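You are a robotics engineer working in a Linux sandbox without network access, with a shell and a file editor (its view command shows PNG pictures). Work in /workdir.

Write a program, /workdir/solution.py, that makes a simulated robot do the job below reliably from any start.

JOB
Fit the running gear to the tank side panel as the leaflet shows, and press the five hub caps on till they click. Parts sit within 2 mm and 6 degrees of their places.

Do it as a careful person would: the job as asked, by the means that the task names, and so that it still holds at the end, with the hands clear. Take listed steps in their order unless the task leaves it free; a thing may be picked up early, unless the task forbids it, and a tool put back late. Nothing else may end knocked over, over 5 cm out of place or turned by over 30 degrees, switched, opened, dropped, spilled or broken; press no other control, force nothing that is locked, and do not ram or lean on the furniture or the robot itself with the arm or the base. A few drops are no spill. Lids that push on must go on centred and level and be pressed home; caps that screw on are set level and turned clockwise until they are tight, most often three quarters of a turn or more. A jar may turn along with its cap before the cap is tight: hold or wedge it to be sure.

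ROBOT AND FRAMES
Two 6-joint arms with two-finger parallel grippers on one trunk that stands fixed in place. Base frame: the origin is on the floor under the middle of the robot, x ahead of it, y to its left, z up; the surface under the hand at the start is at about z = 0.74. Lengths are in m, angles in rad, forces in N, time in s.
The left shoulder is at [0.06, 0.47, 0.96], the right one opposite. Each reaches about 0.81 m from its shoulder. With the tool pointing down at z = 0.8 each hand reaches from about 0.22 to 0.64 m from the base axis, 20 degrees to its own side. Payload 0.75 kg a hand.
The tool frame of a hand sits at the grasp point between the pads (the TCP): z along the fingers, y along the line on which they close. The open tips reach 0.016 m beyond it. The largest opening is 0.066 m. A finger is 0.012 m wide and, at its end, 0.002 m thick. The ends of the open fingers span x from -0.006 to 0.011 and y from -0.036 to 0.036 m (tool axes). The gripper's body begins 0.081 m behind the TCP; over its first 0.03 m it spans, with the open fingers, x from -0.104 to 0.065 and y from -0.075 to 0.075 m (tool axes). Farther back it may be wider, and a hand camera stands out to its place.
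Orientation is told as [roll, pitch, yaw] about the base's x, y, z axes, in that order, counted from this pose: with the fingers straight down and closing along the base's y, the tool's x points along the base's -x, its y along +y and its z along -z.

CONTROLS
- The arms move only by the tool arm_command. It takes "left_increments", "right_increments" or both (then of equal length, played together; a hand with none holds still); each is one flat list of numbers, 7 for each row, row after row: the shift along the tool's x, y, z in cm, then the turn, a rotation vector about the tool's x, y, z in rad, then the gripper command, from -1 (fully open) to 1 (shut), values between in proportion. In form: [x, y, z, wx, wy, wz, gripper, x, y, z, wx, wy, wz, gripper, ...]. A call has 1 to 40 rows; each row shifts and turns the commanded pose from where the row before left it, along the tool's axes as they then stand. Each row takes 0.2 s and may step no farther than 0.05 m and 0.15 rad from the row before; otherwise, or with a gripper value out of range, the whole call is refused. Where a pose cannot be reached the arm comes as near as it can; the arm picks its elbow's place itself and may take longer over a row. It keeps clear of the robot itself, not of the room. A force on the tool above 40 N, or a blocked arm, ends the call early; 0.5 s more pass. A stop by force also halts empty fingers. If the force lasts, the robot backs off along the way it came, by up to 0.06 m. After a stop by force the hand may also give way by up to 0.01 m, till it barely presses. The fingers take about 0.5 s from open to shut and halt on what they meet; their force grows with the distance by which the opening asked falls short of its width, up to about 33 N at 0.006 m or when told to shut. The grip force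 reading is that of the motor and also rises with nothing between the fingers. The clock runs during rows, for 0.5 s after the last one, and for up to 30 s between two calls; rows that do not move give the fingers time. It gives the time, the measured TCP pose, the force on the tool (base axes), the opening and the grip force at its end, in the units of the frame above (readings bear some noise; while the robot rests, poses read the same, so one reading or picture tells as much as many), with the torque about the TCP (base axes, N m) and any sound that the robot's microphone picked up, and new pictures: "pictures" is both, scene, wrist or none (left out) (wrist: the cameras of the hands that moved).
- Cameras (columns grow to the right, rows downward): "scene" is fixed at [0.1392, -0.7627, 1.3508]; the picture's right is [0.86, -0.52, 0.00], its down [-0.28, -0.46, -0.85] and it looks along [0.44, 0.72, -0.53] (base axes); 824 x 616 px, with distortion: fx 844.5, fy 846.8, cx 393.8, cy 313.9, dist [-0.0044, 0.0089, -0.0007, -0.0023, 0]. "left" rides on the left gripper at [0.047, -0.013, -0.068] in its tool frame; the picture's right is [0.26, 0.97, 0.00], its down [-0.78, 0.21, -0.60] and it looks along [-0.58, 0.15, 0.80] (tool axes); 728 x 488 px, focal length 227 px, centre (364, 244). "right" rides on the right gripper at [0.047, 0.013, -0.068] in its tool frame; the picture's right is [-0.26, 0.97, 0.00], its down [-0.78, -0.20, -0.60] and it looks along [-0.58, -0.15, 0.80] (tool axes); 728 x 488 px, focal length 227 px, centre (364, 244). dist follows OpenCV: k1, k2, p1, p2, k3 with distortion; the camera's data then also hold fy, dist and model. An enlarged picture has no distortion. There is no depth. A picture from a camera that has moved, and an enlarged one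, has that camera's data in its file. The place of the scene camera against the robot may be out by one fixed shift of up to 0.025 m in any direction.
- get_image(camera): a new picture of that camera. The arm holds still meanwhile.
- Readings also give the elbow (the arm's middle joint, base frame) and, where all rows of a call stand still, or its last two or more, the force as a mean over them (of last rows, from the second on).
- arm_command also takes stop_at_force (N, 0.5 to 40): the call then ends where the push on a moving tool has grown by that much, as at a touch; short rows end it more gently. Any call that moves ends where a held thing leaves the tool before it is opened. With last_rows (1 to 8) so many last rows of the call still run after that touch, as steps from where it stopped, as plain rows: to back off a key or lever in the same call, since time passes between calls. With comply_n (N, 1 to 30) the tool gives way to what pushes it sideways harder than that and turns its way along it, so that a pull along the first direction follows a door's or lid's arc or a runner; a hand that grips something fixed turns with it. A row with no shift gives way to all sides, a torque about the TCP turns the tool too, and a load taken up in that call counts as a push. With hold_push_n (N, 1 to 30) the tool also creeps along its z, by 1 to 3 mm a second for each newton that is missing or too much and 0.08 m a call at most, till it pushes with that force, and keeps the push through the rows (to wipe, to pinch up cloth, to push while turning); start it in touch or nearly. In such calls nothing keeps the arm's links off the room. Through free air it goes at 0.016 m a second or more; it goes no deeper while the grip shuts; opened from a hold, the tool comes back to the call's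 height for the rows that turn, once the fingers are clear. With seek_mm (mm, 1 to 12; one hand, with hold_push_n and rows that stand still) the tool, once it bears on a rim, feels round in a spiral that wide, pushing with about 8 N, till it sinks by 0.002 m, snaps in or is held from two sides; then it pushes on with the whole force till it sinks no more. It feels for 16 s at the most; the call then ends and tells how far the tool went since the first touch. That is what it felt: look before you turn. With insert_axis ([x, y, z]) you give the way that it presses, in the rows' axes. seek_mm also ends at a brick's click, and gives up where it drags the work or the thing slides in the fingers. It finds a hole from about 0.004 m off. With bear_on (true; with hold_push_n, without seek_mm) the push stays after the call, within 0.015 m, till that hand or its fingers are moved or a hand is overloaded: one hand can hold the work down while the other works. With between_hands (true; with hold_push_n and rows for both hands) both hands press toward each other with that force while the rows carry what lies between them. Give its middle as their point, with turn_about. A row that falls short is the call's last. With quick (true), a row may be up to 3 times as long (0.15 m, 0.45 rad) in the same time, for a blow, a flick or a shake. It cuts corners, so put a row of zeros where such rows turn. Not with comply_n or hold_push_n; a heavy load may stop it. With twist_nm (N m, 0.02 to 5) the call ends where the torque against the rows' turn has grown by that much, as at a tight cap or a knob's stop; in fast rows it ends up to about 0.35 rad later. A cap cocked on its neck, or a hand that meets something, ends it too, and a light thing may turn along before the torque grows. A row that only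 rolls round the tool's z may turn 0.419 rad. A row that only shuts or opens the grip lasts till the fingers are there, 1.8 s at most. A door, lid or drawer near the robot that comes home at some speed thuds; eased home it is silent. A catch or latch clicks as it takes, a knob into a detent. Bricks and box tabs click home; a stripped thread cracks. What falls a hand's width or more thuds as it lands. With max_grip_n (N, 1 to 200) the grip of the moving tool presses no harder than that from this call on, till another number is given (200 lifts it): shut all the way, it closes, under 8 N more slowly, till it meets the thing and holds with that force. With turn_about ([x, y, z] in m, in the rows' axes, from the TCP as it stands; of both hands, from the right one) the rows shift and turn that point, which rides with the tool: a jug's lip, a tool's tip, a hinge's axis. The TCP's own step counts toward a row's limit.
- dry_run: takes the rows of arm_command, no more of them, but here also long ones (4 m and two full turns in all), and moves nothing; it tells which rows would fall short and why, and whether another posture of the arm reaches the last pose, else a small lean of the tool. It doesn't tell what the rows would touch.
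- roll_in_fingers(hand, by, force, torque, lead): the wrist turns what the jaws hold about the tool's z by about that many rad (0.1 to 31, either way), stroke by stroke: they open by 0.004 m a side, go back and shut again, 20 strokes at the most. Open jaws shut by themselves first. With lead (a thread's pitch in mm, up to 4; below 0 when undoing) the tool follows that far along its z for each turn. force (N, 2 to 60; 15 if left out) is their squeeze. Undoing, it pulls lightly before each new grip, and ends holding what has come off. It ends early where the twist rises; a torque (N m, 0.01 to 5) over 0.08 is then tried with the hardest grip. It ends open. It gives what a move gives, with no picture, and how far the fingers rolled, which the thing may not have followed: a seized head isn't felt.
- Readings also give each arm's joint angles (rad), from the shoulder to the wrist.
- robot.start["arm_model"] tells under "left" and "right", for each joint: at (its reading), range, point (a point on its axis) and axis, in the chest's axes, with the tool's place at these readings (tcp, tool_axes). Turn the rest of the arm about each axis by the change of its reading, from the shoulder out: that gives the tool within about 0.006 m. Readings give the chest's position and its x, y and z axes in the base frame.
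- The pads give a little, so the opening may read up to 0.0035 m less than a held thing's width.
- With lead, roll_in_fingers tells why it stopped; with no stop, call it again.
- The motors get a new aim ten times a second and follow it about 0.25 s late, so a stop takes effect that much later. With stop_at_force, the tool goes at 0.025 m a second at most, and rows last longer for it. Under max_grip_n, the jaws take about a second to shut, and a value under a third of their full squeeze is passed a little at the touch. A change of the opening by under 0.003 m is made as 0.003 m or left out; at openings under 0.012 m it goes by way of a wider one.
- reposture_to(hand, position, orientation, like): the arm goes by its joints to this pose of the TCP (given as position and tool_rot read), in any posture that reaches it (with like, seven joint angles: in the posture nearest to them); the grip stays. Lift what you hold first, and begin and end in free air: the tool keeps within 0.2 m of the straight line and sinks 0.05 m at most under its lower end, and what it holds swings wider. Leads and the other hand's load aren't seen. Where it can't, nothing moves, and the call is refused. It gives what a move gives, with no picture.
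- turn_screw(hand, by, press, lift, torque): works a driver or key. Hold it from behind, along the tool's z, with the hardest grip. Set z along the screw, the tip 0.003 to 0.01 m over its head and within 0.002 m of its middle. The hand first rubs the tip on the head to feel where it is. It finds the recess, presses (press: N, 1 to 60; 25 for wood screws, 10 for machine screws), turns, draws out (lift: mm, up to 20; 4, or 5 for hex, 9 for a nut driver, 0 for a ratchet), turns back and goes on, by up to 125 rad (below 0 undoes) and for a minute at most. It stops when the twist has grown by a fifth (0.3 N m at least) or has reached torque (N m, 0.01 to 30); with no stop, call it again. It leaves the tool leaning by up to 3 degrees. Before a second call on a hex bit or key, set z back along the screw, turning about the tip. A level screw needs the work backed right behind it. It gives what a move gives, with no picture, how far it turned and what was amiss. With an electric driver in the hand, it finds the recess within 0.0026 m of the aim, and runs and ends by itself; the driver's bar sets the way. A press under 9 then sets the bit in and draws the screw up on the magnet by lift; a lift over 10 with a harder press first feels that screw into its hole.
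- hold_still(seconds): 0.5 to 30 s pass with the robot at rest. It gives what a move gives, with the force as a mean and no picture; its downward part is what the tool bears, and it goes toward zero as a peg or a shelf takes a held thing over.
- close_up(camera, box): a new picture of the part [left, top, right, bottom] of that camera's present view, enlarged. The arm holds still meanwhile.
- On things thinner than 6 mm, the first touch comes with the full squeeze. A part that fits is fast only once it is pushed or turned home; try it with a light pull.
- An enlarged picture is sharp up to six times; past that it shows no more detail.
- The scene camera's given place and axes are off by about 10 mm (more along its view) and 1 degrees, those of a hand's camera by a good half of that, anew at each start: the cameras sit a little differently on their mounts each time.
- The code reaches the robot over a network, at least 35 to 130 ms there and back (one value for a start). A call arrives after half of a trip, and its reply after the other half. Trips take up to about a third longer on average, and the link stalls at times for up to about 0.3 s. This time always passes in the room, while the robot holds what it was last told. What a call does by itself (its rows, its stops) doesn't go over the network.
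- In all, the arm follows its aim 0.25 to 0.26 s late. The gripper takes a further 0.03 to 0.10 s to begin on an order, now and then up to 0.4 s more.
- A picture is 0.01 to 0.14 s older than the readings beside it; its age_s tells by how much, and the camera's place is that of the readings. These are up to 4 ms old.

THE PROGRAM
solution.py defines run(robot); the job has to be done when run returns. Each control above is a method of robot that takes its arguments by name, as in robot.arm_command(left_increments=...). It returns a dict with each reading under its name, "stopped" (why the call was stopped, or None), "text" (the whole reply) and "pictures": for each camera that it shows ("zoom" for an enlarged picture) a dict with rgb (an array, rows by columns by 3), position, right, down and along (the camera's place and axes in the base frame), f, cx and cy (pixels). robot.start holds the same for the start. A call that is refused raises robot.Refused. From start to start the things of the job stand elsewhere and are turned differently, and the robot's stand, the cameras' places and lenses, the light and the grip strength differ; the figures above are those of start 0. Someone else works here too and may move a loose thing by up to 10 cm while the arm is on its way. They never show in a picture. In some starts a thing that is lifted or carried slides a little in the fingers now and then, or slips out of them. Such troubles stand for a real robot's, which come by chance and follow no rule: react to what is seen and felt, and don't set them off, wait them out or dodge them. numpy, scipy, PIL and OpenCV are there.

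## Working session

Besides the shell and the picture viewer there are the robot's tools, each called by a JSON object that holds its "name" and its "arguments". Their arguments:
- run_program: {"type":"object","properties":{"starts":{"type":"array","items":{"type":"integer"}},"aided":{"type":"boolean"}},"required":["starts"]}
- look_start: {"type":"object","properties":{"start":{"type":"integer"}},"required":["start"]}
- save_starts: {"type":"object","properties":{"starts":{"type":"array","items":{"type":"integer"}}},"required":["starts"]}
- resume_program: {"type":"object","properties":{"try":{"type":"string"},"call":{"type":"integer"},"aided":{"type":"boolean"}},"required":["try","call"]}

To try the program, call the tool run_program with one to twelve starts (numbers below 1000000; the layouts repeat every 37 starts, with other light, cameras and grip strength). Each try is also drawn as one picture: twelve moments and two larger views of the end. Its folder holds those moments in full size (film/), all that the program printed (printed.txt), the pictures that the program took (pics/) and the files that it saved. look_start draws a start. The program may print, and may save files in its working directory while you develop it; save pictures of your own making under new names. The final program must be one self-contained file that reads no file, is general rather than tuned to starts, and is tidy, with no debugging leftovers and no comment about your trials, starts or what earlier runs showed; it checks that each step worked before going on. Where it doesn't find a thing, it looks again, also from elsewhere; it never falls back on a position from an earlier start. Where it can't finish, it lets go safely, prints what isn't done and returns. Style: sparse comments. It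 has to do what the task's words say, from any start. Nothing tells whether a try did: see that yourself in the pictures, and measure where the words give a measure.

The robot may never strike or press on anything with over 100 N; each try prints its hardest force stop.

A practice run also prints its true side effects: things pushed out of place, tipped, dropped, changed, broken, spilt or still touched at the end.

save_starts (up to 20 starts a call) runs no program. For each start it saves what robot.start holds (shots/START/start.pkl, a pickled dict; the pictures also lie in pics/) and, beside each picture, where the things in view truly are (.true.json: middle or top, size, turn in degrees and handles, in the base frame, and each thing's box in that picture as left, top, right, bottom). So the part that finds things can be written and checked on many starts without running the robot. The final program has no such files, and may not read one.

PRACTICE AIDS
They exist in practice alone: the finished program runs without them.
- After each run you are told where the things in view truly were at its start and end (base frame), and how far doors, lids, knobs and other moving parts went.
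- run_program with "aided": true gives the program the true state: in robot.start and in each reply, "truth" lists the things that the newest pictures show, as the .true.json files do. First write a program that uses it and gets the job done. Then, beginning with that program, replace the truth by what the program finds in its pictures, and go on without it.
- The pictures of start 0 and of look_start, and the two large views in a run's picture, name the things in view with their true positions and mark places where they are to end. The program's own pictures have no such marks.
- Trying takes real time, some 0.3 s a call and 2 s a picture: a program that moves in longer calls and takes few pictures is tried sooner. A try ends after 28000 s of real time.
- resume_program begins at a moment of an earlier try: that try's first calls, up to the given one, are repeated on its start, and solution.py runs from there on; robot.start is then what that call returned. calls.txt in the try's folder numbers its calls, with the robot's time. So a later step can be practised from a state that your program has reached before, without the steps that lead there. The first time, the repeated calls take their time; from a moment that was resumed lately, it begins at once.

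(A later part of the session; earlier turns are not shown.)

```bash
cd /workdir/dev/src; cat e_arm.py f_bench.py
```

```text
# ---------------------------------------------------------------- arms

class Arm:
    """One arm with its camera. It learns its own errors from every picture that the grid has fixed."""
    PLAY = np.array([1.5, 0, 0, 0, 1.0, 0]) * 1e-3
    DRAG = np.array([0, 30, 25, 0, 0, 0]) * 1e-3
    STILL = np.array([0.5, 1.0, 2.0, 2.0, 2.0, 2.0]) * 1e-3
    # base shift, joint offsets, joint sag, camera shift, camera turn
    DOUBT = np.r_[0.3, 0.3, 0.002, [0.03] * 6, [0.02] * 6, 0.005, 0.005, 0.008, [0.008] * 3]
    NOISE = np.repeat([0.8 * MM, 0.003], 3)

    def __init__(self, robot, name):
        start = robot.start
        self.robot, self.name = robot, name
        self.chain = Chain(start['arm_model'][name], np.array(start['chest position']))
        self.side = np.sign(self.chain.shoulder[1])
        self.sounds = ''
        self.note(start)
        picture = start['pictures'][name]
        camera = pose(orthonormal([picture['right'], picture['down'], picture['along']]), picture['position'])
        self.mount = self.nominal = np.linalg.inv(self.chain.tool(self.reading)) @ camera
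        self.expected = np.r_[0, 0, -TABLE_HEIGHT - BOARD_THICKNESS, np.zeros(18)]
        self.errors, self.spread = self.expected.copy(), np.diag(self.DOUBT ** 2)
        self.fixes = []
        self.command, self.goal = self.reading.copy(), self.reading.copy()
        self.way, self.bias, self.residual, self.trust = np.zeros(6), np.zeros(6), np.zeros(6), 0.0
        self.opening, self.held = OPENING, None
        self.synced = False

    def note(self, reply):
        self.reply = reply
        self.sounds += str(reply.get('heard', ''))
        self.reading = self.chain.from_readings(reply[self.name + '_joint angles'])
        self.width = reply[self.name + '_width']

    def predict(self, q, errors=None):
        e = self.errors if errors is None else errors
        return pose(p=e[:3]) @ self.chain.tool(q + e[3:9] + e[9:15] * self.chain.load(q))

    def solve(self, T):
        e = self.errors
        bare = self.chain.solve(pose(p=-e[:3]) @ T) - e[3:9]
        return bare - e[9:15] * self.chain.load(bare - e[9:15] * self.chain.load(bare))

    def mounting(self, errors):
        return self.nominal @ pose(expm(errors[18:]), errors[15:18])

    def sensitivity(self, q):
        cameras = [self.predict(q, e) @ self.mounting(e) for e in self.errors + np.r_[np.zeros((1, 21)), 1e-5 * np.eye(21)]]
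        return cameras[0], np.stack([difference(cameras[0], T) / 1e-5 for T in cameras[1:]], -1)

    def calibrate(self):
        q, cameras = (np.array(column) for column in zip(*self.fixes))
        for _ in range(2):
            T, J = self.sensitivity(q)
            error = difference(T, cameras) / self.NOISE
            weight = 1 / (1 + norm(error) / 8)
            J = (J / self.NOISE[:, None] * weight[:, None, None]).reshape(-1, 21)
            self.spread = np.linalg.inv(J.T @ J + np.diag(self.DOUBT ** -2))
            self.errors = self.errors + self.spread @ (J.T @ (error * weight[:, None]).ravel()
                                                       + (self.expected - self.errors) / self.DOUBT ** 2)
        self.mount = self.mounting(self.errors)

    def move_origin(self, by):
        self.errors[:3] -= by
        self.expected[:3] -= by
        self.fixes = [(q, shifted(camera, -by)) for q, camera in self.fixes]

    @property
    def joints(self):
        return self.reading + self.residual

    @property
    def tool(self):
        return self.predict(self.joints)

    @property
    def shoulder(self):
        return self.chain.shoulder + self.errors[:3]

    @property
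    def load(self):
        """The held part, in the tool's frame."""
        return self.held.moved(self.mount)

    def outward(self, place, lean=0.0, azimuth=0.0):
        """A tool pose that faces away from the shoulder. The place is in the robot's frame, as for the left arm."""
        place = np.multiply(place, (1, self.side, 1))
        x, y, _ = place - self.chain.shoulder
        return shifted(leaning(np.arctan2(y, x) + azimuth * self.side, lean), place + self.errors[:3])

    def mask(self, view):
        if not self.held:
            tool = view.T @ np.linalg.inv(self.mount)
            for side in (1, -1):
                hide(view, apply(tool, finger_points(self.width, side, np.linspace(-0.081, TIP, 20))), 2.5 * MM)
        return view

    def look(self, free=True):
        """Takes a picture and learns from it where the hand is. A hand that bears on something teaches nothing."""
        picture = self.robot.get_image(camera=self.name)['pictures'][self.name]
        view = View(picture, self.tool @ self.mount)
        J = self.sensitivity(self.reading)[1][:3]
        guess = view.T  #D
        localise(view, min(9 * MM + 3 * np.sqrt(np.trace(J @ self.spread @ J.T)), 0.05))
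        LOG.append(('look', self.name, self.reading.copy(), guess, view.T, view.fixed, self.width, self.robot.count))  #D
        if view.fixed:
            if free and all(np.abs(q - self.reading).max() > 0.1 for q, _ in self.fixes):
                self.fixes.append((self.reading, view.T))
                self.calibrate()
            self.residual = self.solve(view.T @ np.linalg.inv(self.mount)) - self.reading
        return self.mask(view)

    def close_up(self, view, point, radius):
        """An enlarged picture round a point, taken from where the view was taken."""
        half = np.clip(radius * view.f / view.depth(point) / view.size[1], 1 / 12, 1 / 2) * view.size
        corner = np.clip(view.pixels(point) - half, 0, view.size - 2 * half)
        box = [int(v) for v in np.r_[corner, corner + 2 * half]]
        zoom = View(self.robot.close_up(camera=self.name, box=box)['pictures']['zoom'], view.T, view.white)
        zoom.fixed = view.fixed
        LOG.append(('zoom', self.name, view.T, view.fixed, self.width, self.robot.count))  #D
        return self.mask(zoom)

    def sync(self):
        """Tells the motors a pose outright, so that the steps that follow start from a known one."""
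        T = self.chain.tool(self.reading)
        orientation = Rotation.from_matrix(T[:3, :3] @ np.diag([-1.0, 1, -1])).as_euler('xyz')
        command = self.reading
        try:
            self.note(self.robot.reposture_to(hand=self.name, position=T[:3, 3].tolist(), orientation=orientation.tolist(),
                                              like=list(self.reply[self.name + '_joint angles'])))
        except self.robot.Refused:
            return
        LOG.append(('sync', self.name, command, self.reading.copy(), self.reply['text']))  #D
        self.restart(command, True)

    def restart(self, command, synced):
        self.command, self.goal, self.synced = command, self.joints, synced
        self.way, self.bias, self.trust = np.zeros(6), np.zeros(6), 0.0

    def send(self, commands, stride=0.04, rest=1, **options):
        """Plays joint commands as rows; tells whether all of them ran."""
        poses = [self.chain.tool(self.command)]
        for a, b in zip([self.command] + commands, commands):
            probe = self.chain.tool(np.linspace(a, b, 9))
            steps = difference(probe[:-1], probe[1:])
            count = 8 * max(norm(steps[:, :3]).max() / stride, norm(steps[:, 3:]).max() / 0.12, np.abs(b - a).max() / 1.6)
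            poses += list(self.chain.tool(np.linspace(a, b, int(count) + 2)[1:]))
        poses += poses[-1:] * rest
        grip = float(np.clip(1 - 2 * self.opening / OPENING, -1, 1))
        steps = np.linalg.inv(poses[:-1]) @ np.array(poses[1:])
        rows = np.c_[100 * steps[:, :3, 3], logm(steps[:, :3, :3]), np.full(len(steps), grip)]
        for first in range(0, len(rows), 40):
            self.note(self.robot.arm_command(**{self.name + '_increments': rows[first:first + 40].ravel().tolist()}, **options))
            if self.reply.get('heard'): say('  heard', self.reply['heard'], '#', self.robot.count)  #D
            if self.reply['stopped'] or 'out of reach' in self.reply['text']:
                say('STOPPED', self.name, self.reply['stopped'], [l for l in self.reply['text'].split('\n') if 'out of reach' in l], '#', self.robot.count)  #D
                self.restart(self.reading, False)
                return False
        self.command = ([self.command] + commands)[-1]
        return True

    def follow(self, path, trust=1.0, **options):
        """Moves through joint targets. Each command leads its joint by the play, so that the joint does not trail.

        The trust tells how much of the error that is left afterwards is made up for in the next move.
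        """
        error = self.trust * (self.joints - self.goal)
        self.bias, self.goal, self.trust = np.clip(self.bias - error, -0.04, 0.04), self.goal + error, trust
        commands = []
        for q in path:
            moving = np.abs(q - self.goal) > self.STILL
            way = np.where(moving, np.sign(q - self.goal), self.way)
            if np.abs(q - self.goal).max() > 0.02 and np.any(way != self.way):
                commands.append(self.goal + self.lead(self.goal, way))
            self.goal, self.way = q, way
            commands.append(q + self.lead(q, way))
        was = self.reading  #D
        done = self.send(commands, **options)
        LOG.append(('move', self.name, was, self.command.copy(), self.way.copy(), self.reading.copy(), self.goal.copy(), self.chain.load(self.goal), done))  #D
        return done

    def line(self, goal, trust=0.5, **options):
        start = self.predict(self.goal)
        step = difference(start, goal)
        shares = np.linspace(0, 1, int(norm(step[:3]) / 0.02) + 2)[1:, None]
        return self.follow(list(self.solve(pose(expm(shares * step[3:]) @ start[:3, :3], start[:3, 3] + shares * step[:3]))),
                           trust, **options)

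    def grip(self, opening):
        self.opening = min(opening, OPENING)
        self.send([], rest=3)

    def lead(self, q, way):
        load = self.chain.load(q)
        return self.bias + way * self.PLAY + np.where(way * load < 0, way * self.DRAG * np.abs(load), 0)


# ---------------------------------------------------------------- the bench, and planning on it

PITCH_STEP = np.radians(4.5)
PITCHES = np.arange(80) * PITCH_STEP
LEANS = np.arange(-12, 13) * PITCH_STEP
AZIMUTHS = np.radians(np.arange(0, 360, 10.0))
STANCES = leaning(AZIMUTHS[:, None], LEANS)
LEAFLET_SLOPE = np.radians(20)
HOVER = 0.05
CARRY_HEIGHT = 0.058


def strain(q, stretch=0.38, leeway=0.0):
    """How awkward a posture is; infinite where the arm cannot be trusted to hold it."""
    waist, lift, elbow, roll, pitch, spin = np.moveaxis(np.abs(q), -1, 0)
    able = (elbow > stretch) & (lift < 1.4 + leeway) & (pitch > 0.3 - 4 * leeway)
    able &= np.max([elbow - 2.5, waist - 1.6, roll - 1.9, pitch - 2.05, spin - 2.9], 0) < 4 * leeway
    cost = 0.3 * roll + 0.35 * spin + np.maximum([2.5 * (0.8 - elbow), 2.5 * (0.6 - pitch), pitch - 1.7, 20 * (lift - 1.33)], 0).sum(0)
    return np.where(able, cost, np.inf)


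def grasps(part, shallow=0.0, ahead=0.0):
    """Tool poses that would grip a part, by azimuth and lean, and the way up from them."""
    kind = part.kind
    if abs(part.axis[2]) < 0.64:
        up = unit(UP - part.axis * part.axis[2])
        frame, depth = np.c_[part.axis, np.cross(up, part.axis), up], 5.5 * MM
    else:
        up = part.axis * np.sign(part.axis[2])
        frame, depth = swing(UP, up), kind.height / 2 - (3.5 if kind.height > 0.015 else 2.3) * MM
    tips = np.c_[3 * MM * (1 + np.clip(LEANS / 0.5, -1, 1)), 0 * LEANS, TIP + 0 * LEANS]
    tips += ahead * np.sin(LEANS)[:, None] * np.c_[np.cos(LEANS), 0 * LEANS, -np.sin(LEANS)]
    return pose(frame, part.middle - (depth - shallow) * up) @ STANCES @ pose(p=-tips), up


def pitch_of(axis):
    """How far the fingers lean against a part's axis, which is given in the tool's frame."""
    return np.arctan2(-axis[..., 0], -axis[..., 2])


def pitch_index(pitch):
    return np.rint(pitch / PITCH_STEP).astype(int) % len(PITCHES)


def opening_for(kind, slack=0.013):
    return min(2 * kind.radius + slack, OPENING)


class Bench:
    """What is known to stand on the table."""

    def __init__(self):
        self.leaflet = self.panel = None
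        self.boxes = [(np.eye(4), np.r_[BOARD_HALF + 0.06, 0.045])]
        self.pins, self.loose, self.mounted = [], [], []

    def place_panel(self, frame):
        self.panel = frame
        self.pins = [Part(kind, apply(frame, np.array([x, y, 0]) * MM)) for kind, x, y in PINS]
        self.boxes = [(frame, np.array([0.034, 0.203, 0.005])), (frame @ pose(p=(-0.012, 0, 0)), np.array([0.016, 0.135, 0.009]))]

    def mask_before(self, view, part):
        """Blanks out what stands between the camera and a part."""
        sight = norm((part.middle - view.eye)[:2])
        for thing in self.pins + self.loose + self.mounted:
            if not overlap(thing, part) and norm((thing.middle - view.eye)[:2]) < sight and thing.rim()[:, 2].max() > part.lowest + MM:
                hide(view, thing.rim(), 0.5 * MM)
        return view

    def mask_known(self, view, plate):
        """Blanks out what is known not to be a loose part."""
        frame, half = self.leaflet
        card = [(x, y, z) for x, z in ((0, -BOARD_THICKNESS), (0.095, 0.26)) for y in np.linspace(-half, half, 40)]
        hide(view, apply(frame, np.array(card)), MM)
        if plate:
            hide(view, apply(self.panel, np.array([(x, y, z) for x, y in PLATE for z in (0, 0.006)])), 0.5 * MM)
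        for thing in self.pins + self.mounted:
            hide(view, thing.rim(), 0.5 * MM)

    def from_things(self, points, skip):
        least, most = points.min(0) - 0.06, points.max(0) + 0.06
        gaps = [outside(*(np.abs(apply(np.linalg.inv(frame), points)) - half).T) for frame, half in self.boxes]
        gaps += [thing.distance(points) for thing in self.pins + self.loose + self.mounted
                 if thing is not skip and np.all((thing.middle > least) & (thing.middle < most))]
        return np.min(gaps, 0)

    def distance(self, points, skip=None):
        x, y, z = np.moveaxis(points, -1, 0)
        gap = np.minimum(z + BOARD_THICKNESS, outside(np.abs(x) - BOARD_HALF[0], np.abs(y) - BOARD_HALF[1], z))
        if self.leaflet:
            frame, half = self.leaflet
            behind, along, _ = np.moveaxis(apply(np.linalg.inv(frame), points), -1, 0)
            face = (z + BOARD_THICKNESS) * np.sin(LEAFLET_SLOPE) - behind * np.cos(LEAFLET_SLOPE)
            gap = np.minimum(gap, outside(face - 4 * MM, z - 0.27, np.abs(along) - half))
        low = z < 0.08
        if low.any():
            gap[low] = np.minimum(gap[low], self.from_things(points[low], skip))
        return gap

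    def room(self, arm, tools, opening, skip=None, laden=False):
        points, need = hand_points(opening, arm.mount[:3, 3])
        if laden:
            points = np.r_[points, arm.load.rim(), [arm.load.foot]]
            need = np.pad(need, (0, len(points) - len(need)))
        return (self.distance(apply(tools, points), skip) - need).min(-1)

    def rate(self, arm, tools, opening, skip=None, up=UP, extra=0.0):
        """Cost of each tool pose, which the hand is to reach in a straight line."""
        cost = extra + np.zeros(tools.shape[:-2])
        able = np.isfinite(cost)
        cost[able] += np.maximum(strain(arm.solve(tools[able])), strain(arm.solve(shifted(tools[able], HOVER * up)), 0.3))
        able = np.isfinite(cost)
        if able.any():
            room = np.minimum(*(self.room(arm, shifted(tools[able], height * up), opening, skip) for height in (0, 0.012)))
            cost[able] += np.where(room < -3 * MM, np.inf, 2.5 * np.exp(-np.maximum(room, -3 * MM) / (1.5 * MM)))
        return cost + 0.8 * angle_between(tools[..., :3, 2], -UP) ** 2

    def route(self, arm, goal):
        """Joint targets that lead to the goal, arched as far as is needed to stay clear."""
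        t = np.linspace(0, 1, 13)[:, None]
        line = arm.goal + t * (goal - arm.goal)
        paths = [line + np.sin(np.pi * t) * np.array([0, -lift, fold, 0, 0, 0])
                 for lift, fold in ((0, 0), (0.03, 0.01), (0.06, 0.03), (0.15, 0.15), (0.3, 0.4), (0.5, 0.6))]
        rooms = np.array([self.room(arm, arm.predict(path), arm.width, laden=bool(arm.held)) for path in paths])
        wanted = min(0.02, rooms[0, 0], rooms[0, -1]) - 2 * MM
        return list(paths[np.argmax(np.minimum(rooms.min(1), wanted))][1:])

    def vantage(self, arms, point, distance, unlike=()):
        """The arm and tool pose that show a point just above the gap between the fingers, unlike in earlier views."""
        choices = []
        for arm in arms:
            camera = arm.mount[:3, 3]
            sight = camera + distance * unit(np.array([0.012, 0, TIP]) - camera)
            tools = shifted(STANCES, point).reshape(-1, 4, 4) @ pose(p=-sight)
            slant = tools[:, :3, :3] @ unit(camera - sight)
            cost = strain(arm.solve(tools)) + 2 * angle_between(slant, UP)
            for view in unlike:
                cost += 8 * np.maximum(0.55 - angle_between(slant, unit(view.eye - point)), 0)
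            able = np.isfinite(cost)
            if able.any():
                cost[able] += np.where(self.room(arm, tools[able], OPENING) < 0.008, np.inf, 0)
            choices.append((cost.min(), arm, tools[cost.argmin()]))
        cost, arm, tool = min(choices, key=lambda choice: choice[0])
        return (arm, tool) if np.isfinite(cost) else (None, None)


Grasp = collections.namedtuple('Grasp', 'cost arm tool up opening')


class Plan:
    """What it costs to get a part to its seat, for each hand and each pitch at which it may hold the part.

    A part that cannot go there at once is set down on the mat (upright, on its side or upside down) and taken anew.
    """
    RELAY = 2.5
    # penalty, share of the part's height by which the grip is shallower, reach beyond its middle, slack in the opening
    VARIANTS = (0, 0, 0, 0.016), (1.5, 0, 0.005, 0.009), (1.5, 0.2, 0, 0.016), (3, 0.2, 0.005, 0.009)

    def __init__(self, bench, arms, part, seat):
        self.bench, self.arms, self.part, self.seat, self.spots = bench, arms, part, seat, None
        self.slides = (0,) if part.kind is CAP else (0, 0.005, 0.01)
        self.direct = {arm: np.full(len(PITCHES), np.inf) for arm in arms}
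        for arm in arms:
            self.direct[arm][pitch_index(LEANS)] = self.mounting(arm, grasps(seat)[0]).min((0, 1))
        self.onward, self.indirect, self.crosswise = dict(self.direct), {}, dict.fromkeys(arms, np.inf)

    def mounting(self, arm, tools):
        """Cost of bringing the part home in these tool poses, by how far it is left to slide down its pin."""
        return np.array([1.5 * self.bench.rate(arm, shifted(tools, slide * UP), opening_for(self.part.kind), self.part) + 200 * slide
                         for slide in self.slides])

    def add_relays(self):
        if self.spots is not None:
            return
        kind = self.part.kind
        spots = np.array(list(itertools.product(np.arange(-0.105, 0.12, 0.05), np.arange(-0.33, 0.34, 0.06), (0,))))
        free = self.bench.from_things(spots + 0.005 * UP, self.part) - kind.radius
        self.spots, crowding = spots[free > 0.015], np.exp(-free[free > 0.015] / 0.03)
        self.table = {arm: np.array([self.bench.rate(arm, grasps(Part(kind, spot))[0], opening_for(kind), self.part) + cost
                                     for spot, cost in zip(self.spots, crowding)]) for arm in self.arms}
        axes = np.c_[-np.sin(PITCHES), 0 * PITCHES, -np.cos(PITCHES)]
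        for _ in range(4):
            upright, ahead, inverted, behind = np.min([[(self.table[arm] + self.onward[arm][pitch_index(LEANS + k * np.pi / 2)]).min(2).T
                                                        for k in range(4)] for arm in self.arms], 0)
            lying = np.minimum(ahead, np.roll(behind, len(AZIMUTHS) // 2, 0))
            self.resting = self.RELAY + np.array(np.broadcast_arrays(upright.min(0), lying, inverted.min(0)))
            for arm in self.arms:
                self.indirect[arm] = np.array([self.setting_down(arm, axis).min() for axis in axes])
                self.onward[arm] = np.minimum(self.direct[arm], self.indirect[arm])
                self.crosswise[arm] = self.setting_down(arm, np.array([0, 1.0, 0])).min()

    def insist_on_relay(self):
        self.add_relays()
        self.onward = self.indirect

    def setting_down(self, arm, axis):
        """Cost by spot and stance for a part held with this axis, which may still have to fall into its rest."""
        x, y, z = np.moveaxis(STANCES[..., :3, :3] @ axis, -1, 0)
        tilt = np.arccos(np.clip(z, -1, 1))
        rest, heading = np.rint(tilt / (np.pi / 2)).astype(int), np.rint(np.arctan2(y, x) / AZIMUTHS[1]).astype(int)
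        fall = (tilt - rest * np.pi / 2) / np.radians(np.where((rest == 0) & (self.part.kind is CAP), 32, 13))
        later = np.moveaxis(self.resting[rest, heading], -1, 0)
        return self.table[arm] + np.minimum(later, 100) + 3 * fall ** 2 + 100 * (np.abs(fall) > 1)

    def grasp(self):
        kind, best = self.part.kind, Grasp(np.inf, None, None, None, None)
        for penalty, shallow, ahead, slack in self.VARIANTS:
            tools, up = grasps(self.part, shallow * kind.height, ahead)
            tools = tools.reshape(-1, 4, 4)
            axis = self.part.axis @ tools[:, :3, :3]
            skew = np.abs(axis[:, 1])
            for arm in self.arms:
                onward = np.where(skew < 0.2, self.onward[arm][pitch_index(pitch_of(axis))], self.crosswise[arm] + 2)
                onward += 8 * skew * np.sqrt(np.maximum(1 - skew ** 2, 0)) + penalty
                opening = opening_for(kind, slack + (3 * MM if abs(self.part.axis[2]) < 0.64 and slack < 0.01 else 0))
                cost = self.bench.rate(arm, tools, opening, self.part, up, np.where(onward < best.cost - 1, onward, np.inf))
                if cost.min() < best.cost:
                    best = Grasp(cost.min(), arm, tools[cost.argmin()], up, opening)
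        if self.spots is None and not best.cost < min(cost.min() for cost in self.direct.values()) + self.RELAY + 4:
            self.add_relays()
            return self.grasp()
        return best

    def mount(self, arm):
        """The cost of mounting the held part at once, the tool pose that seats it, and how far it is left to slide."""
        load = arm.load
        tools = pose(p=self.seat.foot) @ turn(2, np.radians(np.arange(0, 360, 5.0))) @ pose(swing(load.axis, UP)) @ pose(p=-load.foot)
        cost = self.mounting(arm, tools)
        slide, azimuth = np.unravel_index(cost.argmin(), cost.shape)
        return cost.min() if abs(load.axis[1]) < 0.2 else np.inf, tools[azimuth], self.slides[slide]

    def relay(self, arm):
        """The cost of going by way of the mat, and the tool pose that sets the held part down there."""
        self.add_relays()
        cost = self.setting_down(arm, arm.load.axis)
        spot, azimuth, lean = np.unravel_index(cost.argmin(), cost.shape)
        stance = STANCES[azimuth, lean]
        part = arm.load.moved(stance)
        tips = apply(stance, finger_points(arm.width, 1, np.array([TIP])))[:, 2].min()
        return cost.min(), shifted(stance, self.spots[spot] - np.r_[part.middle[:2], min(part.lowest, tips - 0.5 * MM)])
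```

```bash
cd /workdir/dev/src; cat g_hands.py z_dev.py x_main.py x_probe.py; cat ../ev.py ../sh.py ../ld.py
```

```text
# ---------------------------------------------------------------- handling parts

class Hands:
    """Both arms; one works while the other waits aside."""
    # joint stiffness, N m per rad
    STIFFNESS = np.array([43.0, 260, 300, 20, 80, 10])

    def __init__(self, robot, bench):
        self.bench = bench
        self.arms = [Arm(robot, name) for name in ('left', 'right')]
        self.parked = set()

    def park(self, arm):
        if arm not in self.parked:
            self.move(arm, arm.outward((0.26, 0.4, 1.02)))
            self.parked.add(arm)

    def move(self, arm, tool):
        self.parked.discard(arm)
        for _ in range(3):
            if not arm.synced:
                self.rise(arm)
                arm.sync()
            if arm.follow(self.bench.route(arm, arm.solve(tool)), trust=0.3):
                return
            self.check_grip(arm)
        raise Setback('the arm cannot get there')

    def travel(self, arm, tool):
        for other in self.arms:
            if other is not arm:
                self.park(other)
        self.move(arm, tool)

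    def step(self, arm, tool, trust=0.5):
        if not np.isfinite(strain(arm.solve(tool), 0.25, 0.015)):
            raise Setback('the pose is out of reach')
        if not arm.line(tool, trust):
            self.check_grip(arm)
            raise Setback('the hand was stopped')

    def rise(self, arm, up=UP):
        """Draws the hand straight back till it and its load are above all that is on the bench."""
        tool = arm.predict(arm.goal)
        lowest = min(arm.load.moved(tool).lowest if arm.held else 1, apply(tool, TIP * UP)[2])
        if up[2] < 0.99:
            tool, lowest = shifted(tool, 0.015 * up), lowest + 0.015 * up[2]
            arm.line(tool)
        if lowest < CARRY_HEIGHT - 5 * MM:
            arm.line(shifted(tool, (CARRY_HEIGHT - lowest) * UP), trust=0.3)

    def look_at(self, point, distance, unlike=()):
        arm, tool = self.bench.vantage(self.arms, point, distance, unlike)
        if arm is None:
            return None, None
        self.travel(arm, tool)
        return arm, arm.look()

    def measure(self, arm, view, part, doubt):
        """Fits a part anew in a close-up; gives None if too little of it is in sight."""
        zoom = self.bench.mask_before(arm.close_up(view, part.middle, part.kind.radius + 0.012), part)
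        weight, facing = (traced(zoom, part.kind, part.foot[None], part.axis[None])[2],
                          part.kind.outline(part.foot[None], part.axis[None], zoom.eye)[2])
        found = fit([zoom], [part], doubt) if weight.sum() > 0.45 * (part.kind.weights * facing).sum() else None
        if found: LOG.append(('load', arm.name, part.kind.name, found.part.foot, found.part.axis, found.share, arm.robot.count))  #D
        return found

    def check_grip(self, arm):
        if arm.held and arm.width < 0.6 * min(2 * arm.held.kind.radius, arm.held.kind.height):
            arm.held = None
            raise Setback('the part has left the fingers', arm.tool[:3, 3])

    def check_load(self, arm, free=True):
        """Looks where the held part is now, in the hand and over the bench."""
        self.check_grip(arm)
        view, load = arm.look(free), arm.load
        zoom = arm.close_up(view, apply(view.T, arm.held.middle), load.kind.radius + 0.012)
        zoom.T = arm.mount
        found = fit([zoom], [load], doubt_of((1, 0.5, 1), (0.03, 0.02)), 0)
        if found.share < 0.6:
            say('  kept %.3f %.2f' % found[1:])  #D
            starts = [load.moved(pose(p=load.middle) @ turn(1, angle) @ pose(p=-load.middle)) for angle in (0, -0.3, 0.3)]
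            slid = fit([zoom], starts, doubt_of((3, 0.6, 3), (0.2, 0.03 if abs(load.axis[1]) < 0.2 else 0.3)), 3)
            found = slid if slid.share > max(found.share + 0.1, 0.5) else found
        if found.share > 0.5:
            arm.held = found.part.moved(np.linalg.inv(arm.mount))
        part = arm.held.moved(view.T)
        say('  load', arm.load.middle * 1e3, np.degrees([pitch_of(arm.load.axis), arm.load.axis[1]]), 'share %.2f' % found.share, '' if view.fixed else 'UNFIXED', 'w %.1f' % (arm.width * 1e3), 'at', part.foot * 1e3, 'tilt %.1f' % np.degrees(part.tilt), '#', arm.robot.count)  #D
        LOG.append(('load', arm.name, part.kind.name, part.foot, part.axis, found.share, arm.robot.count))  #D
        return part

    def pick(self, part, grasp):
        """Closes in on a part in steps, looking at each, and lifts it."""
        arm, tool, up = grasp.arm, grasp.tool @ np.eye(4), grasp.up
        say('pick', part.kind.name, part.middle * 1e3, part.axis, arm.name, 'cost %.1f' % grasp.cost, 'pitch %.0f' % np.degrees(pitch_of(part.axis @ tool[:3, :3])), 'skew %.2f' % (part.axis @ tool[:3, 1]), arm.solve(tool), '#', arm.robot.count)  #D
        self.bench.loose.remove(part)
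        try:
            arm.opening = grasp.opening
            self.travel(arm, shifted(tool, 0.02 * up + 0.035 * UP))
            for height in (0.02, 0.008, 0):
                found = self.measure(arm, arm.look(), part, doubt_of(2, 0.02))
                if found: say('  seen', (found.part.middle - part.middle) * 1e3, 'share %.2f' % found.share, 'tool off', difference(tool, arm.tool)[:3] * 1e3, '#', arm.robot.count)  #D
                if found and found.share < (0.45 if height == 0.02 else 0.35):
                    raise Setback('the part is no longer there')
                if found and found.share > 0.5:
                    shift = (found.part.middle - part.middle) * (1, 1, 0)
                    tool, part = shifted(tool, shift), part.moved(pose(p=shift))
                self.step(arm, shifted(tool, height * up))
            for _ in range(4):
                arm.look()
                off = difference(tool, arm.tool)[:3]
                say('  grip', off * 1e3)  #D
                if abs(off @ up) < 1.5 * MM and norm(off) < 2.5 * MM:
                    break
                if norm(off) > 5 * MM:
                    raise Setback('something is in the way of the fingers')
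                self.step(arm, tool)
        except Setback as setback:
            raise Setback(setback, part.middle)
        arm.trust = 0.0
        held = part.moved(np.linalg.inv(arm.tool))
        arm.grip(0)
        axis = held.axis if abs(held.axis[1]) > 0.5 else unit(held.axis * (1, 0, 1))
        arm.held = Part(part.kind, held.middle * (1, 0, 1) - axis * part.kind.height / 2, axis).moved(np.linalg.inv(arm.mount))
        self.check_grip(arm)
        self.rise(arm, up)
        self.check_load(arm)

    def release(self, arm):
        part = arm.held.moved(arm.tool @ arm.mount)
        arm.held = None
        arm.grip(opening_for(part.kind))
        self.rise(arm)
        return part

    def set_down(self, arm, tool):
        say('set down', arm.name, arm.load.moved(tool).middle * 1e3, arm.load.moved(tool).axis, arm.solve(tool), '#', arm.robot.count)  #D
        self.travel(arm, shifted(tool, CARRY_HEIGHT * UP))
        for height in (0.012, 0.003, 0):
            self.check_load(arm)
            tips = apply(tool, finger_points(arm.width, 1, np.array([TIP])))[:, 2].min()
            self.step(arm, shifted(tool, (height - min(arm.load.moved(tool).lowest, tips)) * UP), 0.5 * (height > 0))
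        return self.release(arm)

    def aim(self, arm, tool, foot):
        """The tool pose, near the given one, that holds the load upright with its foot at a point."""
        R = swing(tool[:3, :3] @ arm.load.axis, UP) @ tool[:3, :3]
        return pose(R, foot - R @ arm.load.foot)

    def line_up(self, arm, tool, top):
        """Brings the held part down step by step till it hangs just over the top of a pin."""
        planned = arm.load
        self.travel(arm, self.aim(arm, tool, top + 0.022 * UP))
        for count, height in enumerate((10, 5, 2.5, 1.5) + (9, 5, 2.5, 1.5) * 3):
            part = self.check_load(arm)
            if norm(arm.load.middle - planned.middle) > 3 * MM or angle_between(arm.load.axis, planned.axis) > 0.12:
                raise Setback('the part has slid in the fingers')
            off = part.foot - top
            say('  over', off * 1e3)  #D
            if off[2] < 6 * MM and norm(off[:2]) < (0.8 + 0.04 * count) * MM and part.tilt < 0.025:
                return
            self.step(arm, self.aim(arm, tool, top + height * MM * UP))
        raise Setback('the part does not come to rest over its pin')

    def mount(self, arm, tool, seat, pin, slide):
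        """Threads the held part on its pin and lets go of it there; a cap is pressed home first."""
        top = pin.foot + pin.kind.height * UP
        self.line_up(arm, tool, top)
        arm.sounds = ''
        if seat.kind is CAP:
            self.step(arm, self.aim(arm, tool, seat.foot + MM * UP), 0)
            self.press(arm, seat)
        else:
            self.step(arm, self.aim(arm, tool, top - 0.012 * UP), 0)
            off = self.check_load(arm, False).foot - top
            say('  in', off * 1e3)  #D
            if off[2] > -8 * MM or norm(off[:2]) > 2.5 * MM:
                raise Setback('the part does not go on its pin')
            self.step(arm, self.aim(arm, tool, seat.foot + slide * UP), 0)
        self.release(arm)

    def press(self, arm, seat):
        """Lets the motors press down through the held cap, harder and harder till it clicks."""
        rest = arm.command
        point = arm.load.moved(arm.chain.tool(arm.reading)).foot
        push = arm.chain.torques(arm.reading, point, -UP) / self.STIFFNESS
        try:
            for force in range(6, 29, 4):
                if 'snap' in arm.sounds or not arm.send([rest + force * push], rest=2):
                    break
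                off = self.check_load(arm, False).foot - seat.foot
                say('  press', force, off * 1e3, arm.reply[arm.name + '_contact_force'])  #D
                if 'snap' not in arm.sounds and (off[2] > 4 * MM and force > 6 or norm(off[:2]) > 3 * MM):
                    break
        finally:
            if arm.synced:
                arm.send([rest])
        if 'snap' not in arm.sounds:
            raise Setback('the cap does not click')
import pickle, time
LOG = []
_out = open('log.txt', 'w')
np.set_printoptions(suppress=True, linewidth=200, precision=2)
def say(*a):
    print(*a, file=_out, flush=True)
class Tap:
    """dev only: counts calls and keeps the replies without pictures"""
    def __init__(s, robot):
        s.r = robot; s.start = robot.start; s.Refused = robot.Refused; s.count = 0; s.calls = []; s.truth = robot.start.get('truth')
    def __getattr__(s, name):
        def call(**kw):
            r = getattr(s.r, name)(**kw)
            s.count += 1
            keep = dict(r); keep['pictures'] = {k: {a: b for a, b in v.items() if a != 'rgb'} for k, v in (r.get('pictures') or {}).items()}
            s.calls.append((name, kw, keep))
            if r.get('truth'): s.truth = r['truth']
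            return r
        return call
    def dump(s):
        st = dict(s.start); st['pictures'] = {k: {a: b for a, b in v.items() if a != 'rgb'} for k, v in st['pictures'].items()}
        pickle.dump(dict(log=LOG, calls=s.calls, start=st), open('log.pkl', 'wb'))
_run = run
def run(robot):
    robot = Tap(robot); t0 = time.process_time()
    try: _run(robot)
    finally:
        say('calls', robot.count, 'time', robot.calls[-1][2].get('time_s'), 'cpu %.0f' % (time.process_time() - t0)); robot.dump()
def run(robot):
    robot=Tap(robot);H=Hands(robot,Bench());rng=np.random.default_rng(0);out=[]
    for a in H.arms:H.park(a)
    a=H.arms[1];H.travel(a,a.outward((.45,.3,.92)))
    while len(out)<350:
        p=np.array([rng.uniform(.17,.38),rng.uniform(-.5,.2),rng.uniform(.75,.95)])
        T=shifted(leaning(rng.uniform(0,6.283),rng.uniform(-.95,.95)),p);q=a.chain.solve(T)
        if not np.isfinite(strain(q)):continue
        Q=np.linspace(a.command,q,36);P=a.chain.tool(Q);st=np.linalg.inv(P[:-1])@P[1:]
        rows=np.c_[100*st[:,:3,3],logm(st[:,:3,:3]),np.full(len(st),-1.)]
        try: r=robot.dry_run(right_increments=rows.ravel().tolist())
        except robot.Refused as e: say(e);continue
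        out.append((Q,r['text']))
    pickle.dump(out,open('probe.pkl','wb'));robot.dump()
# ev.py RUN [pattern]: summary of the logs of a run_program call
import sys,glob,re,pickle,numpy as np
for r in sorted(glob.glob('/workdir/runs/%s_*'%sys.argv[1]),key=lambda r:int(r.split('start')[-1])):
    L=open(r+'/log.txt').read().split('\n');n=int(r.split('start')[-1])
    c=lambda p:sum(bool(re.search(p,l)) for l in L)
    print('== %d (layout %d)'%(n,n%37),L[-2] if len(L)>1 else '','| picks',c('^pick'),'setdown',c('^set down'),'nothing',c('^nothing'),'over',c(' over '),'snap',c('heard snap'),'unfixed',c('UNFIXED'),'|',open(r+'/printed.txt').read().strip()[-200:])
    for l in L:
        if re.search(sys.argv[2] if len(sys.argv)>2 else 'SETBACK|STOPPED|early|heard [^s]',l):print('    ',l[:190])
# sh.py run k1 k2 ... : montage of the pictures of those calls with the logged fits
from ld import *
S=module()
n=sys.argv[1];ks=[int(a) for a in sys.argv[2:]];ims=[]
KN={k.name:k for k in(S.COVER,S.DRIVE,S.IDLER,S.RUBBER,S.STEEL,S.CAP,S.AXLE,S.DRIVE_PIN,S.IDLER_PIN)}
d=load(n)
for k in ks:
    V=views(S,n,k,k,d)[1]
    if not V: print('no picture',k);continue
    P=[S.Part(KN[e[2]],e[3],e[4]) for e in d['log'] if e[0]=='load' and e[-1]==k]
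    im=draw(S,V[0],P);cv2.putText(im,str(k),(8,28),0,.9,(0,255,255),2);ims.append(im)
mont(ims,'/tmp/m.png',min(len(ims),4 if len(ims)>6 else 3 if len(ims)!=4 else 2),480 if len(ims)>6 else 600)
import os,sys,pickle,glob,json,numpy as np,cv2
os.chdir('/tmp');sys.path.insert(0,'/workdir/dev')
def module(extra=''):
    src=''.join(open(f).read() for f in sorted(glob.glob('/workdir/dev/src/[a-h]_*.py')))+open('/workdir/dev/src/z_dev.py').read()+extra
    open('/tmp/_mod.py','w').write(src);sys.path.insert(0,'/tmp')
    import importlib,_mod;return importlib.reload(_mod)
def rundir(n): return sorted(glob.glob('/workdir/runs/%s*'%n))[0]
def load(n): return pickle.load(open(rundir(n)+'/log.pkl','rb'))
from mont import mont
def views(S,n,lo=0,hi=1e9,d=None):
    """yields (tag, view, arm, kind, width, guess)"""
    d=d or load(n);r=rundir(n);tag=None;out=[]
    F=sorted([f for f in glob.glob(r+'/pics/*.png') if '/000_' not in f],key=lambda f:int(os.path.basename(f).split('_')[0]))
    F=dict(zip([i+1 for i,c in enumerate(d['calls']) if c[2]['pictures']],F))
    for e in d['log']:
        if e[0]=='tag': tag=e[1:]
        if e[0] in('look','zoom'):
            k=e[-1];cam=e[1] if e[0]=='look' else 'zoom'
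            pic=dict(d['calls'][k-1][2]['pictures'][cam])
            if not lo<=k<=hi: continue
            f=[F[k]]
            pic['rgb']=cv2.imread(f[0])[...,::-1].copy()
            white=None
            if e[0]=='zoom':
                j=max(x[-1] for x in d['log'] if x[0]=='look' and x[-1]<k);q=dict(pic);q['rgb']=cv2.imread(F[j])[...,::-1].copy();white=S.View(q,np.eye(4)).white
            v=S.View(pic,e[4] if e[0]=='look' else e[2],white);v.fixed=e[5] if e[0]=='look' else e[3]
            v.tag=tag;v.arm=e[1];v.kind=e[0];v.width=e[-2];v.guess=e[3] if e[0]=='look' else None;v.k=k
            out.append(v)
    return d,out
def draw(S,v,parts,im=None,gain=True):
    if im is None: im=np.clip(v.rgb[...,::-1].astype(float)**.75*4.3,0,255).astype(np.uint8).copy()
    for p in parts:
        uv,n,w=S.traced(v,p.kind,p.foot[None],p.axis[None])
        for q in uv[0][w[0]>0]: cv2.circle(im,tuple((q*16).astype(int)),18,(255,0,255),-1,cv2.LINE_AA,4)
    return im
RUNS=['011_start37','011_start42']+['012_start%d'%s for s in (38,49,51,61,68,69)]
```

```bash
cd /workdir/dev/src; cat h_job.py; cat ../t16.py
```

```text
# ---------------------------------------------------------------- the job

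# the leaflet's steps: the part, its pin counted from the drive end, and the height of its seat in mm
STEPS = [(COVER, 0, 4), (DRIVE, 0, 14), (IDLER, 6, 11), (RUBBER, 1, 9), (RUBBER, 5, 9), (STEEL, 4, 9), (STEEL, 2, 9), (STEEL, 3, 9),
         *((CAP, pin, 31) for pin in range(1, 6))]
# in the robot's frame, as for the left arm: place, lean, azimuth
LOOKOUTS = [((0.38, 0.28, 0.96), 0, 0), ((0.42, 0.36, 0.94), -0.1, 0.45), ((0.36, 0.14, 0.95), 0.1, -0.3),
            ((0.36, 0.02, 0.98), 0.2, -0.2), ((0.40, 0.50, 0.97), 0, 0.5), ((0.42, 0.20, 1.0), -0.2, 0)]
SURVEY = [(-0.1, 0.34), (0.1, 0.34), (0.12, 0.11), (-0.1, 0.11), (-0.1, -0.11), (0.12, -0.11), (0.1, -0.34), (-0.1, -0.34)]
CLOSER_SURVEY = [(x, y) for i, y in enumerate(np.linspace(0.42, -0.42, 7)) for x in (-0.15, 0.02, 0.15)[::(-1) ** i]]


class Job:
    def __init__(self, robot):
        self.bench = Bench()
        self.hands = Hands(robot, self.bench)
        self.seats, self.hints, self.examined = [], [], []

    def find_bearings(self, arm):
        """Finds the board, and moves the arm's origin to its middle."""
        views = []
        for lookout in LOOKOUTS * 2:
            self.hands.travel(arm, arm.outward(*lookout))
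            views += [view for view in [arm.look()] if view.fixed]
            middle = find_board(views) if len(views) >= 3 else None
            if middle is not None:
                return arm.move_origin(middle)
        raise Setback('the board cannot be found')

    def survey(self, points, distance):
        views = [self.hands.look_at(np.r_[point, 0], distance)[1] for point in points]
        return [view for view in views if view and view.fixed]

    def find_pins(self, frame):
        """Measures the pins one by one; gives the panel's pose that suits them, if enough of them agree."""
        self.bench.place_panel(frame)
        pairs = []
        for group in (self.bench.pins[:2], self.bench.pins[2:5], self.bench.pins[5:]):
            arm, view = self.hands.look_at(np.mean([pin.middle for pin in group], 0), 0.15)
            for pin in group if view and view.fixed else []:
                found = self.hands.measure(arm, view, pin, doubt_of((3, 3, 0.05), 0.001))
                if found: say('  pin', found.part.foot * 1e3, '%.2f' % found.share)  #D
                if found and found.share > 0.45:
                    pairs.append((pin.foot[:2] @ (1, 1j), found.part.foot[:2] @ (1, 1j)))
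        while len(pairs) >= 4:
            model, seen = np.array(pairs).T
            angle = np.angle(np.vdot(model - model.mean(), seen - seen.mean()))
            shift = seen.mean() - np.exp(1j * angle) * model.mean()
            errors = np.abs(np.exp(1j * angle) * model + shift - seen)
            say('  errors', errors * 1e3)  #D
            if errors.max() < 0.7 * MM:
                return shifted(turn(2, angle), (shift.real, shift.imag, 0)) @ frame
            del pairs[errors.argmax()]
        return None

    def get_acquainted(self):
        """Finds the board, the leaflet, the panel and the loose parts."""
        for arm in self.hands.arms:
            self.find_bearings(arm)
        self.bench.leaflet = pose(p=(BOARD_HALF[0] + 0.015, 0, 0)), 0.5
        views = []
        for points, distance in (SURVEY, 0.22), (CLOSER_SURVEY[4:-4:2], 0.19), (CLOSER_SURVEY[5:-4:2], 0.19):
            views += self.survey(points, distance)
            leaflet, panel = find_leaflet(views), find_panel(views)
            if leaflet is not None and panel is not None:
                self.bench.leaflet = leaflet, LEAFLET_HALF + 0.015
                panel = self.find_pins(panel)
                if panel is not None:
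                    break
        else:
            raise Setback('the panel cannot be found')
        self.bench.place_panel(panel)
        say('panel', panel[:3, 3] * 1e3, [pin.foot[:2] * 1e3 for pin in self.bench.pins[::6]])  #D
        self.seats = [Part(kind, self.bench.pins[pin].foot + height * MM * UP) for kind, pin, height in STEPS]
        for view in views:
            self.notice(view)
        self.take_stock(self.open_seats())

    def open_seats(self, kind=None):
        return [seat for seat in self.seats if seat not in self.bench.mounted and kind in (None, seat.kind)]

    def stock(self, kind):
        return [part for part in self.bench.loose if part.kind is kind]

    def notice(self, view, thorough=False):
        """Notes the spots in a view where there seem to be parts that are not known yet."""
        self.bench.mask_known(view, plate=not thorough)
        spots = [(score * (0.8 + 0.2 * unit(view.eye - spot.middle)[2]), spot) for score, spot in spot_parts(view, 0.3)
                 if not any(overlap(spot, part, 6 * MM) for part in self.bench.loose)]
        self.hints += spots
        return spots

    def examine(self, spot, thorough):
        """Takes a close look at a spot, from two sides if need be, and adds what lies there to the loose parts."""
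        self.examined.append(spot)
        zooms = []
        for _ in range(3):
            arm, view = self.hands.look_at(spot.middle, 0.145, zooms)
            near = [pair for pair in self.notice(view, thorough) if overlap(pair[1], spot, 0.012)] if view else []
            if not near:
                return say('nothing at', spot.kind.name, spot.foot * 1e3)  #D
                return
            spot = max(near, key=lambda pair: pair[0])[1]
            zooms.append(self.bench.mask_before(arm.close_up(view, spot.middle, spot.kind.radius + 0.016), spot))
            if spot.kind is CAP and len(zooms) == 1:
                continue
            found = identify(zooms[-2:], spot)
            say('examined', found.part.kind.name, found.part.middle * 1e3, found.part.axis, '%.2f' % found.share, '#', arm.robot.count)  #D
            LOG.append(('load', arm.name, found.part.kind.name, found.part.foot, found.part.axis, found.share, arm.robot.count))  #D
            if found.share > (0.68 if len(zooms) == 1 else 0.55):
                return self.bench.loose.append(at_rest(found.part))

    def take_stock(self, seats, near=None):
        """Looks about till there is a loose part for each of the seats, starting where one was last seen."""
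        # where to look, from how far, whether on the panel too, and the least score that is then worth a close look
        rounds = [([], 0, False, 0.7)]
        if near is not None:
            around = [near[:2] + 0.09 * np.array(way) for way in ((1, 0), (0, 1), (-1, 0), (0, -1))]
            rounds += [([near[:2]], 0.2, False, 0.6), (around, 0.18, False, 0.6), ([near[:2]], 0.15, True, 0.45), (SURVEY, 0.22, False, 0.55)]
        rounds += [([], 0, False, 0.5), (CLOSER_SURVEY, 0.17, True, 0.35)]
        last = np.zeros(3) if near is None else near
        for points, distance, thorough, least in rounds:
            for point in [None] + points:
                for view in self.survey([point] if point is not None else [], distance):
                    self.notice(view, thorough)
                while True:
                    missing = {seat.kind for seat in seats if len(self.stock(seat.kind)) < sum(other.kind is seat.kind for other in seats)}
                    if not missing:
                        return
                    akin = GREEN_WHEELS if missing.intersection(GREEN_WHEELS) else ()
                    hints = [(score * (1 if spot.kind in missing else 0.8 * (spot.kind in akin)), spot) for score, spot in self.hints
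                             if not any(overlap(spot, other, 6 * MM) for other in self.bench.loose + self.examined)]
                    hints = [(score - 0.25 * norm(spot.foot - last), spot) for score, spot in hints
                             if score > (least if point is (points or [None])[-1] else max(least, 0.75))]
                    if not hints:
                        break
                    spot = max(hints, key=lambda pair: pair[0])[1]
                    last = spot.foot
                    self.examine(spot, thorough)
            self.examined.clear()
            self.hints = [pair for pair in self.hints if pair[0] < least]

    def part_for(self, seat, near=None):
        """The parts of a kind go to their seats in the order in which they lie along the board."""
        parts = sorted(self.stock(seat.kind), key=lambda part: part.middle[1])
        seats = sorted(self.open_seats(seat.kind), key=lambda other: other.foot[1])
        if len(parts) == len(seats) and near is None:
            return parts[seats.index(seat)]
        return min(parts, key=lambda part: norm(part.middle - (seat.foot if near is None else near)), default=None)

    def put_aside(self, arm, plan):
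        part = self.hands.set_down(arm, plan.relay(arm)[1])
        self.hints, self.examined = [(1.0, Part(part.kind, part.middle * (1, 1, 0)))], []
        return part.middle

    def recover(self, setback):
        say('SETBACK', setback, setback.place)  #D
        for arm in self.hands.arms:
            if not arm.held and arm.width < arm.opening + 2 * MM < 0.01:
                arm.grip(0.03)
            self.hands.rise(arm)
        if setback.place is not None:
            self.hints, self.examined = [], []
        return setback.place

    def fetch_early(self):
        """Brings forward the parts that would be hard to get at behind the mounted wheels."""
        bench = self.bench
        for index, seat in enumerate(self.seats):
            loose = list(bench.loose)
            for earlier in self.seats[:index]:
                bench.loose = [part for part in bench.loose if part is not self.part_for(earlier)]
                bench.mounted.append(earlier)
            part = self.part_for(seat)
            plan = part and Plan(bench, self.hands.arms, part, seat)
            later = plan.grasp().cost if plan and part.middle[0] > bench.panel[0, 3] else 0
            if later > 7:
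                plan.insist_on_relay()
            bench.loose, bench.mounted = loose, []
            grasp = plan.grasp() if later > 7 else None
            if grasp: say('early?', part.kind.name, part.middle * 1e3, '%.1f %.1f' % (later, grasp.cost))  #D
            if grasp and grasp.cost < later - 1:
                try:
                    self.hands.pick(part, grasp)
                    near = self.put_aside(grasp.arm, plan)
                except Setback as setback:
                    near = self.recover(setback)
                self.let_go()
                self.take_stock(self.open_seats(seat.kind), near)

    def is_seated(self, seat, arm=None):
        """Looks whether a part sits in its place; at first from where the arm is, if one is given."""
        views = []
        for _ in range(3):
            arm, view = (arm, arm.look()) if arm and not views else self.hands.look_at(seat.middle, 0.14, views)
            found = view and self.hands.measure(arm, view, seat, doubt_of(1, 0.03))
            if found: say('  SEATED', seat.kind.name, (found.part.foot - seat.foot) * 1e3, 'tilt %.1f' % np.degrees(found.part.tilt), '%.2f' % found.share, '#', arm.robot.count)  #D
            if found and found.share > 0.5 and norm(found.part.foot - seat.foot) < 1.6 * MM and found.part.tilt < 0.09:
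                return True
            views += [view] if view else []
        return False

    def deliver(self, arm, plan, pin):
        """Mounts the held part, or else sets it down; gives the place where it then lies loose."""
        for _ in range(4):
            cost, tool, slide = plan.mount(arm)
            if not cost < plan.onward[arm][pitch_index(pitch_of(arm.load.axis))] + 1.5 and not cost < plan.relay(arm)[0]:
                break
            say('mount', plan.seat.kind.name, plan.seat.foot * 1e3, 'cost %.1f' % cost, slide, arm.solve(tool))  #D
            try:
                self.hands.mount(arm, tool, plan.seat, pin, slide)
            except Setback as setback:
                if not arm.held:
                    raise
                self.recover(setback)
                continue
            if plan.seat.kind is CAP or self.is_seated(plan.seat, arm):
                return None
            raise Setback('the part does not sit right', plan.seat.middle)
        return self.put_aside(arm, plan)

    def carry_out(self, seat, pin):
        near = None
        for _ in range(10):
            try:
                self.let_go()
                if near is not None or not self.stock(seat.kind):
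                    self.take_stock(self.open_seats(seat.kind), near)
                part = self.part_for(seat, near)
                if part is None:
                    return
                plan = Plan(self.bench, self.hands.arms, part, seat)
                grasp = plan.grasp()
                if grasp.arm is None:
                    return
                self.hands.pick(part, grasp)
                near = self.deliver(grasp.arm, plan, pin)
                if near is None:
                    return self.bench.mounted.append(seat)
            except Setback as setback:
                near = self.recover(setback)
                if near is not None and seat.kind is not CAP and norm(near - seat.middle) < 0.08 and self.is_seated(seat):
                    return self.bench.mounted.append(seat)

    def let_go(self):
        """Sets down whatever a hand still holds."""
        for arm in self.hands.arms:
            if arm.held:
                self.put_aside(arm, Plan(self.bench, self.hands.arms, arm.held, self.open_seats(arm.held.kind)[0]))

    def work(self):
        self.get_acquainted()
        self.fetch_early()
        for _ in range(2):
            for seat, (_, pin, _) in zip(self.seats, STEPS):
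                beneath = [other for other in self.open_seats() if overlap(other, seat) and other.foot[2] < seat.foot[2]]
                if seat in self.open_seats() and not beneath:
                    self.carry_out(seat, self.bench.pins[pin])
        for seat in list(self.bench.mounted):  #D
            if seat.kind is CAP: self.is_seated(seat)  #D


def run(robot):
    job = Job(robot)
    try:
        job.work()
    except Setback as setback:
        print('Giving up:', setback)
    job.let_go()
    for arm in job.hands.arms:
        job.hands.park(arm)
    undone = [seat.kind.name for seat in job.open_seats()] if job.seats else ['everything']
    print('Not fitted: ' + ', '.join(undone) if undone else 'All parts are fitted and the caps have clicked.')
from ld import *
import time
S=module()
K={'final':S.COVER,'drive':S.DRIVE,'small':S.IDLER,'rubber-tyred':S.RUBBER,'steel-rimmed':S.STEEL,'hub':S.CAP}
PINS=[(S.DRIVE_PIN,80.6,168.7)]+[(S.AXLE,56.4,y) for y in(116.3,62.3,8,-56.2,-112.2)]+[(S.IDLER_PIN,80.8,-168.7)]
class R: pass
for n in map(int,sys.argv[1:]):
    r=R();r.start=pickle.load(open('/workdir/shots/%d/start.pkl'%n,'rb'))
    T0=json.load(open(glob.glob('/workdir/shots/%d/pics/*scene.true.json'%n)[0]))
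    T0=T0 if isinstance(T0,list) else T0['things']
    b=np.array([t for t in T0 if 'board' in t['name']][0]['centre'])*[1,1,0]
    arms=[S.Arm(r,k) for k in('left','right')]
    for a in arms:a.move_origin(b)
    B=S.Bench();B.leaflet=(np.array([.205,0,-.008]),np.array([1.,0,0]))
    B.boxes=[(S.pose(p=(.076,0,0)),np.array([.034,.203,.005])),(S.pose(p=(.064,0,0)),np.array([.016,.135,.009]))]
    B.pins=[S.Part(k,(x/1e3,y/1e3,0)) for k,x,y in PINS]
    for t in T0:
        k=K.get(t['name'].split()[0])
        if not k: continue
        p=np.array(t['centre'])-b-[0,0,.748];tl=np.radians(t['tilt'])
        e=np.abs(p[:2])-S.BOARD_HALF;i=e.argmax();o=np.eye(3)[i]*np.sign(p[i])
        if t['tilt']>60:o=np.array([np.cos(n),np.sin(n),0])
        ax=S.UP*np.cos(tl)+o*np.sin(tl)
        B.loose.append(S.Part(k,p-ax*k.height/2,ax))
    steps=[(S.COVER,0,4),(S.DRIVE,0,14),(S.IDLER,6,11),(S.RUBBER,1,9),(S.RUBBER,5,9),(S.STEEL,2,9),(S.STEEL,3,9),(S.STEEL,4,9)]+[(S.CAP,i,31) for i in range(1,6)]
    out=[];t0=time.time()
    for k,i,z in steps:
        seat=S.Part(k,B.pins[i].foot+[0,0,z/1e3]);best=None
        c=[p for p in B.loose if p.kind is k]
        if not c: continue
        p=min(c,key=lambda p:S.norm(p.foot-seat.foot))
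        P=S.Plan(B,arms,p,seat);cost,arm,tool,up=P.grasp()
        ph=S.pitch_of(p.axis@tool[:3,:3]);j=S.pitch_index(ph)
        out.append('%s%s%.0f%s'%(k.name[0],arm.name[0].upper(),cost,'' if P.direct[arm][j]<=P.onward[arm][j] else '*')+('(%d)'%np.degrees(p.tilt) if p.tilt>.1 else ''))
        B.loose.remove(p);B.mounted.append(seat)
    print(n,b[:2],' '.join(out),'%.0fs'%(time.time()-t0),flush=True)
```

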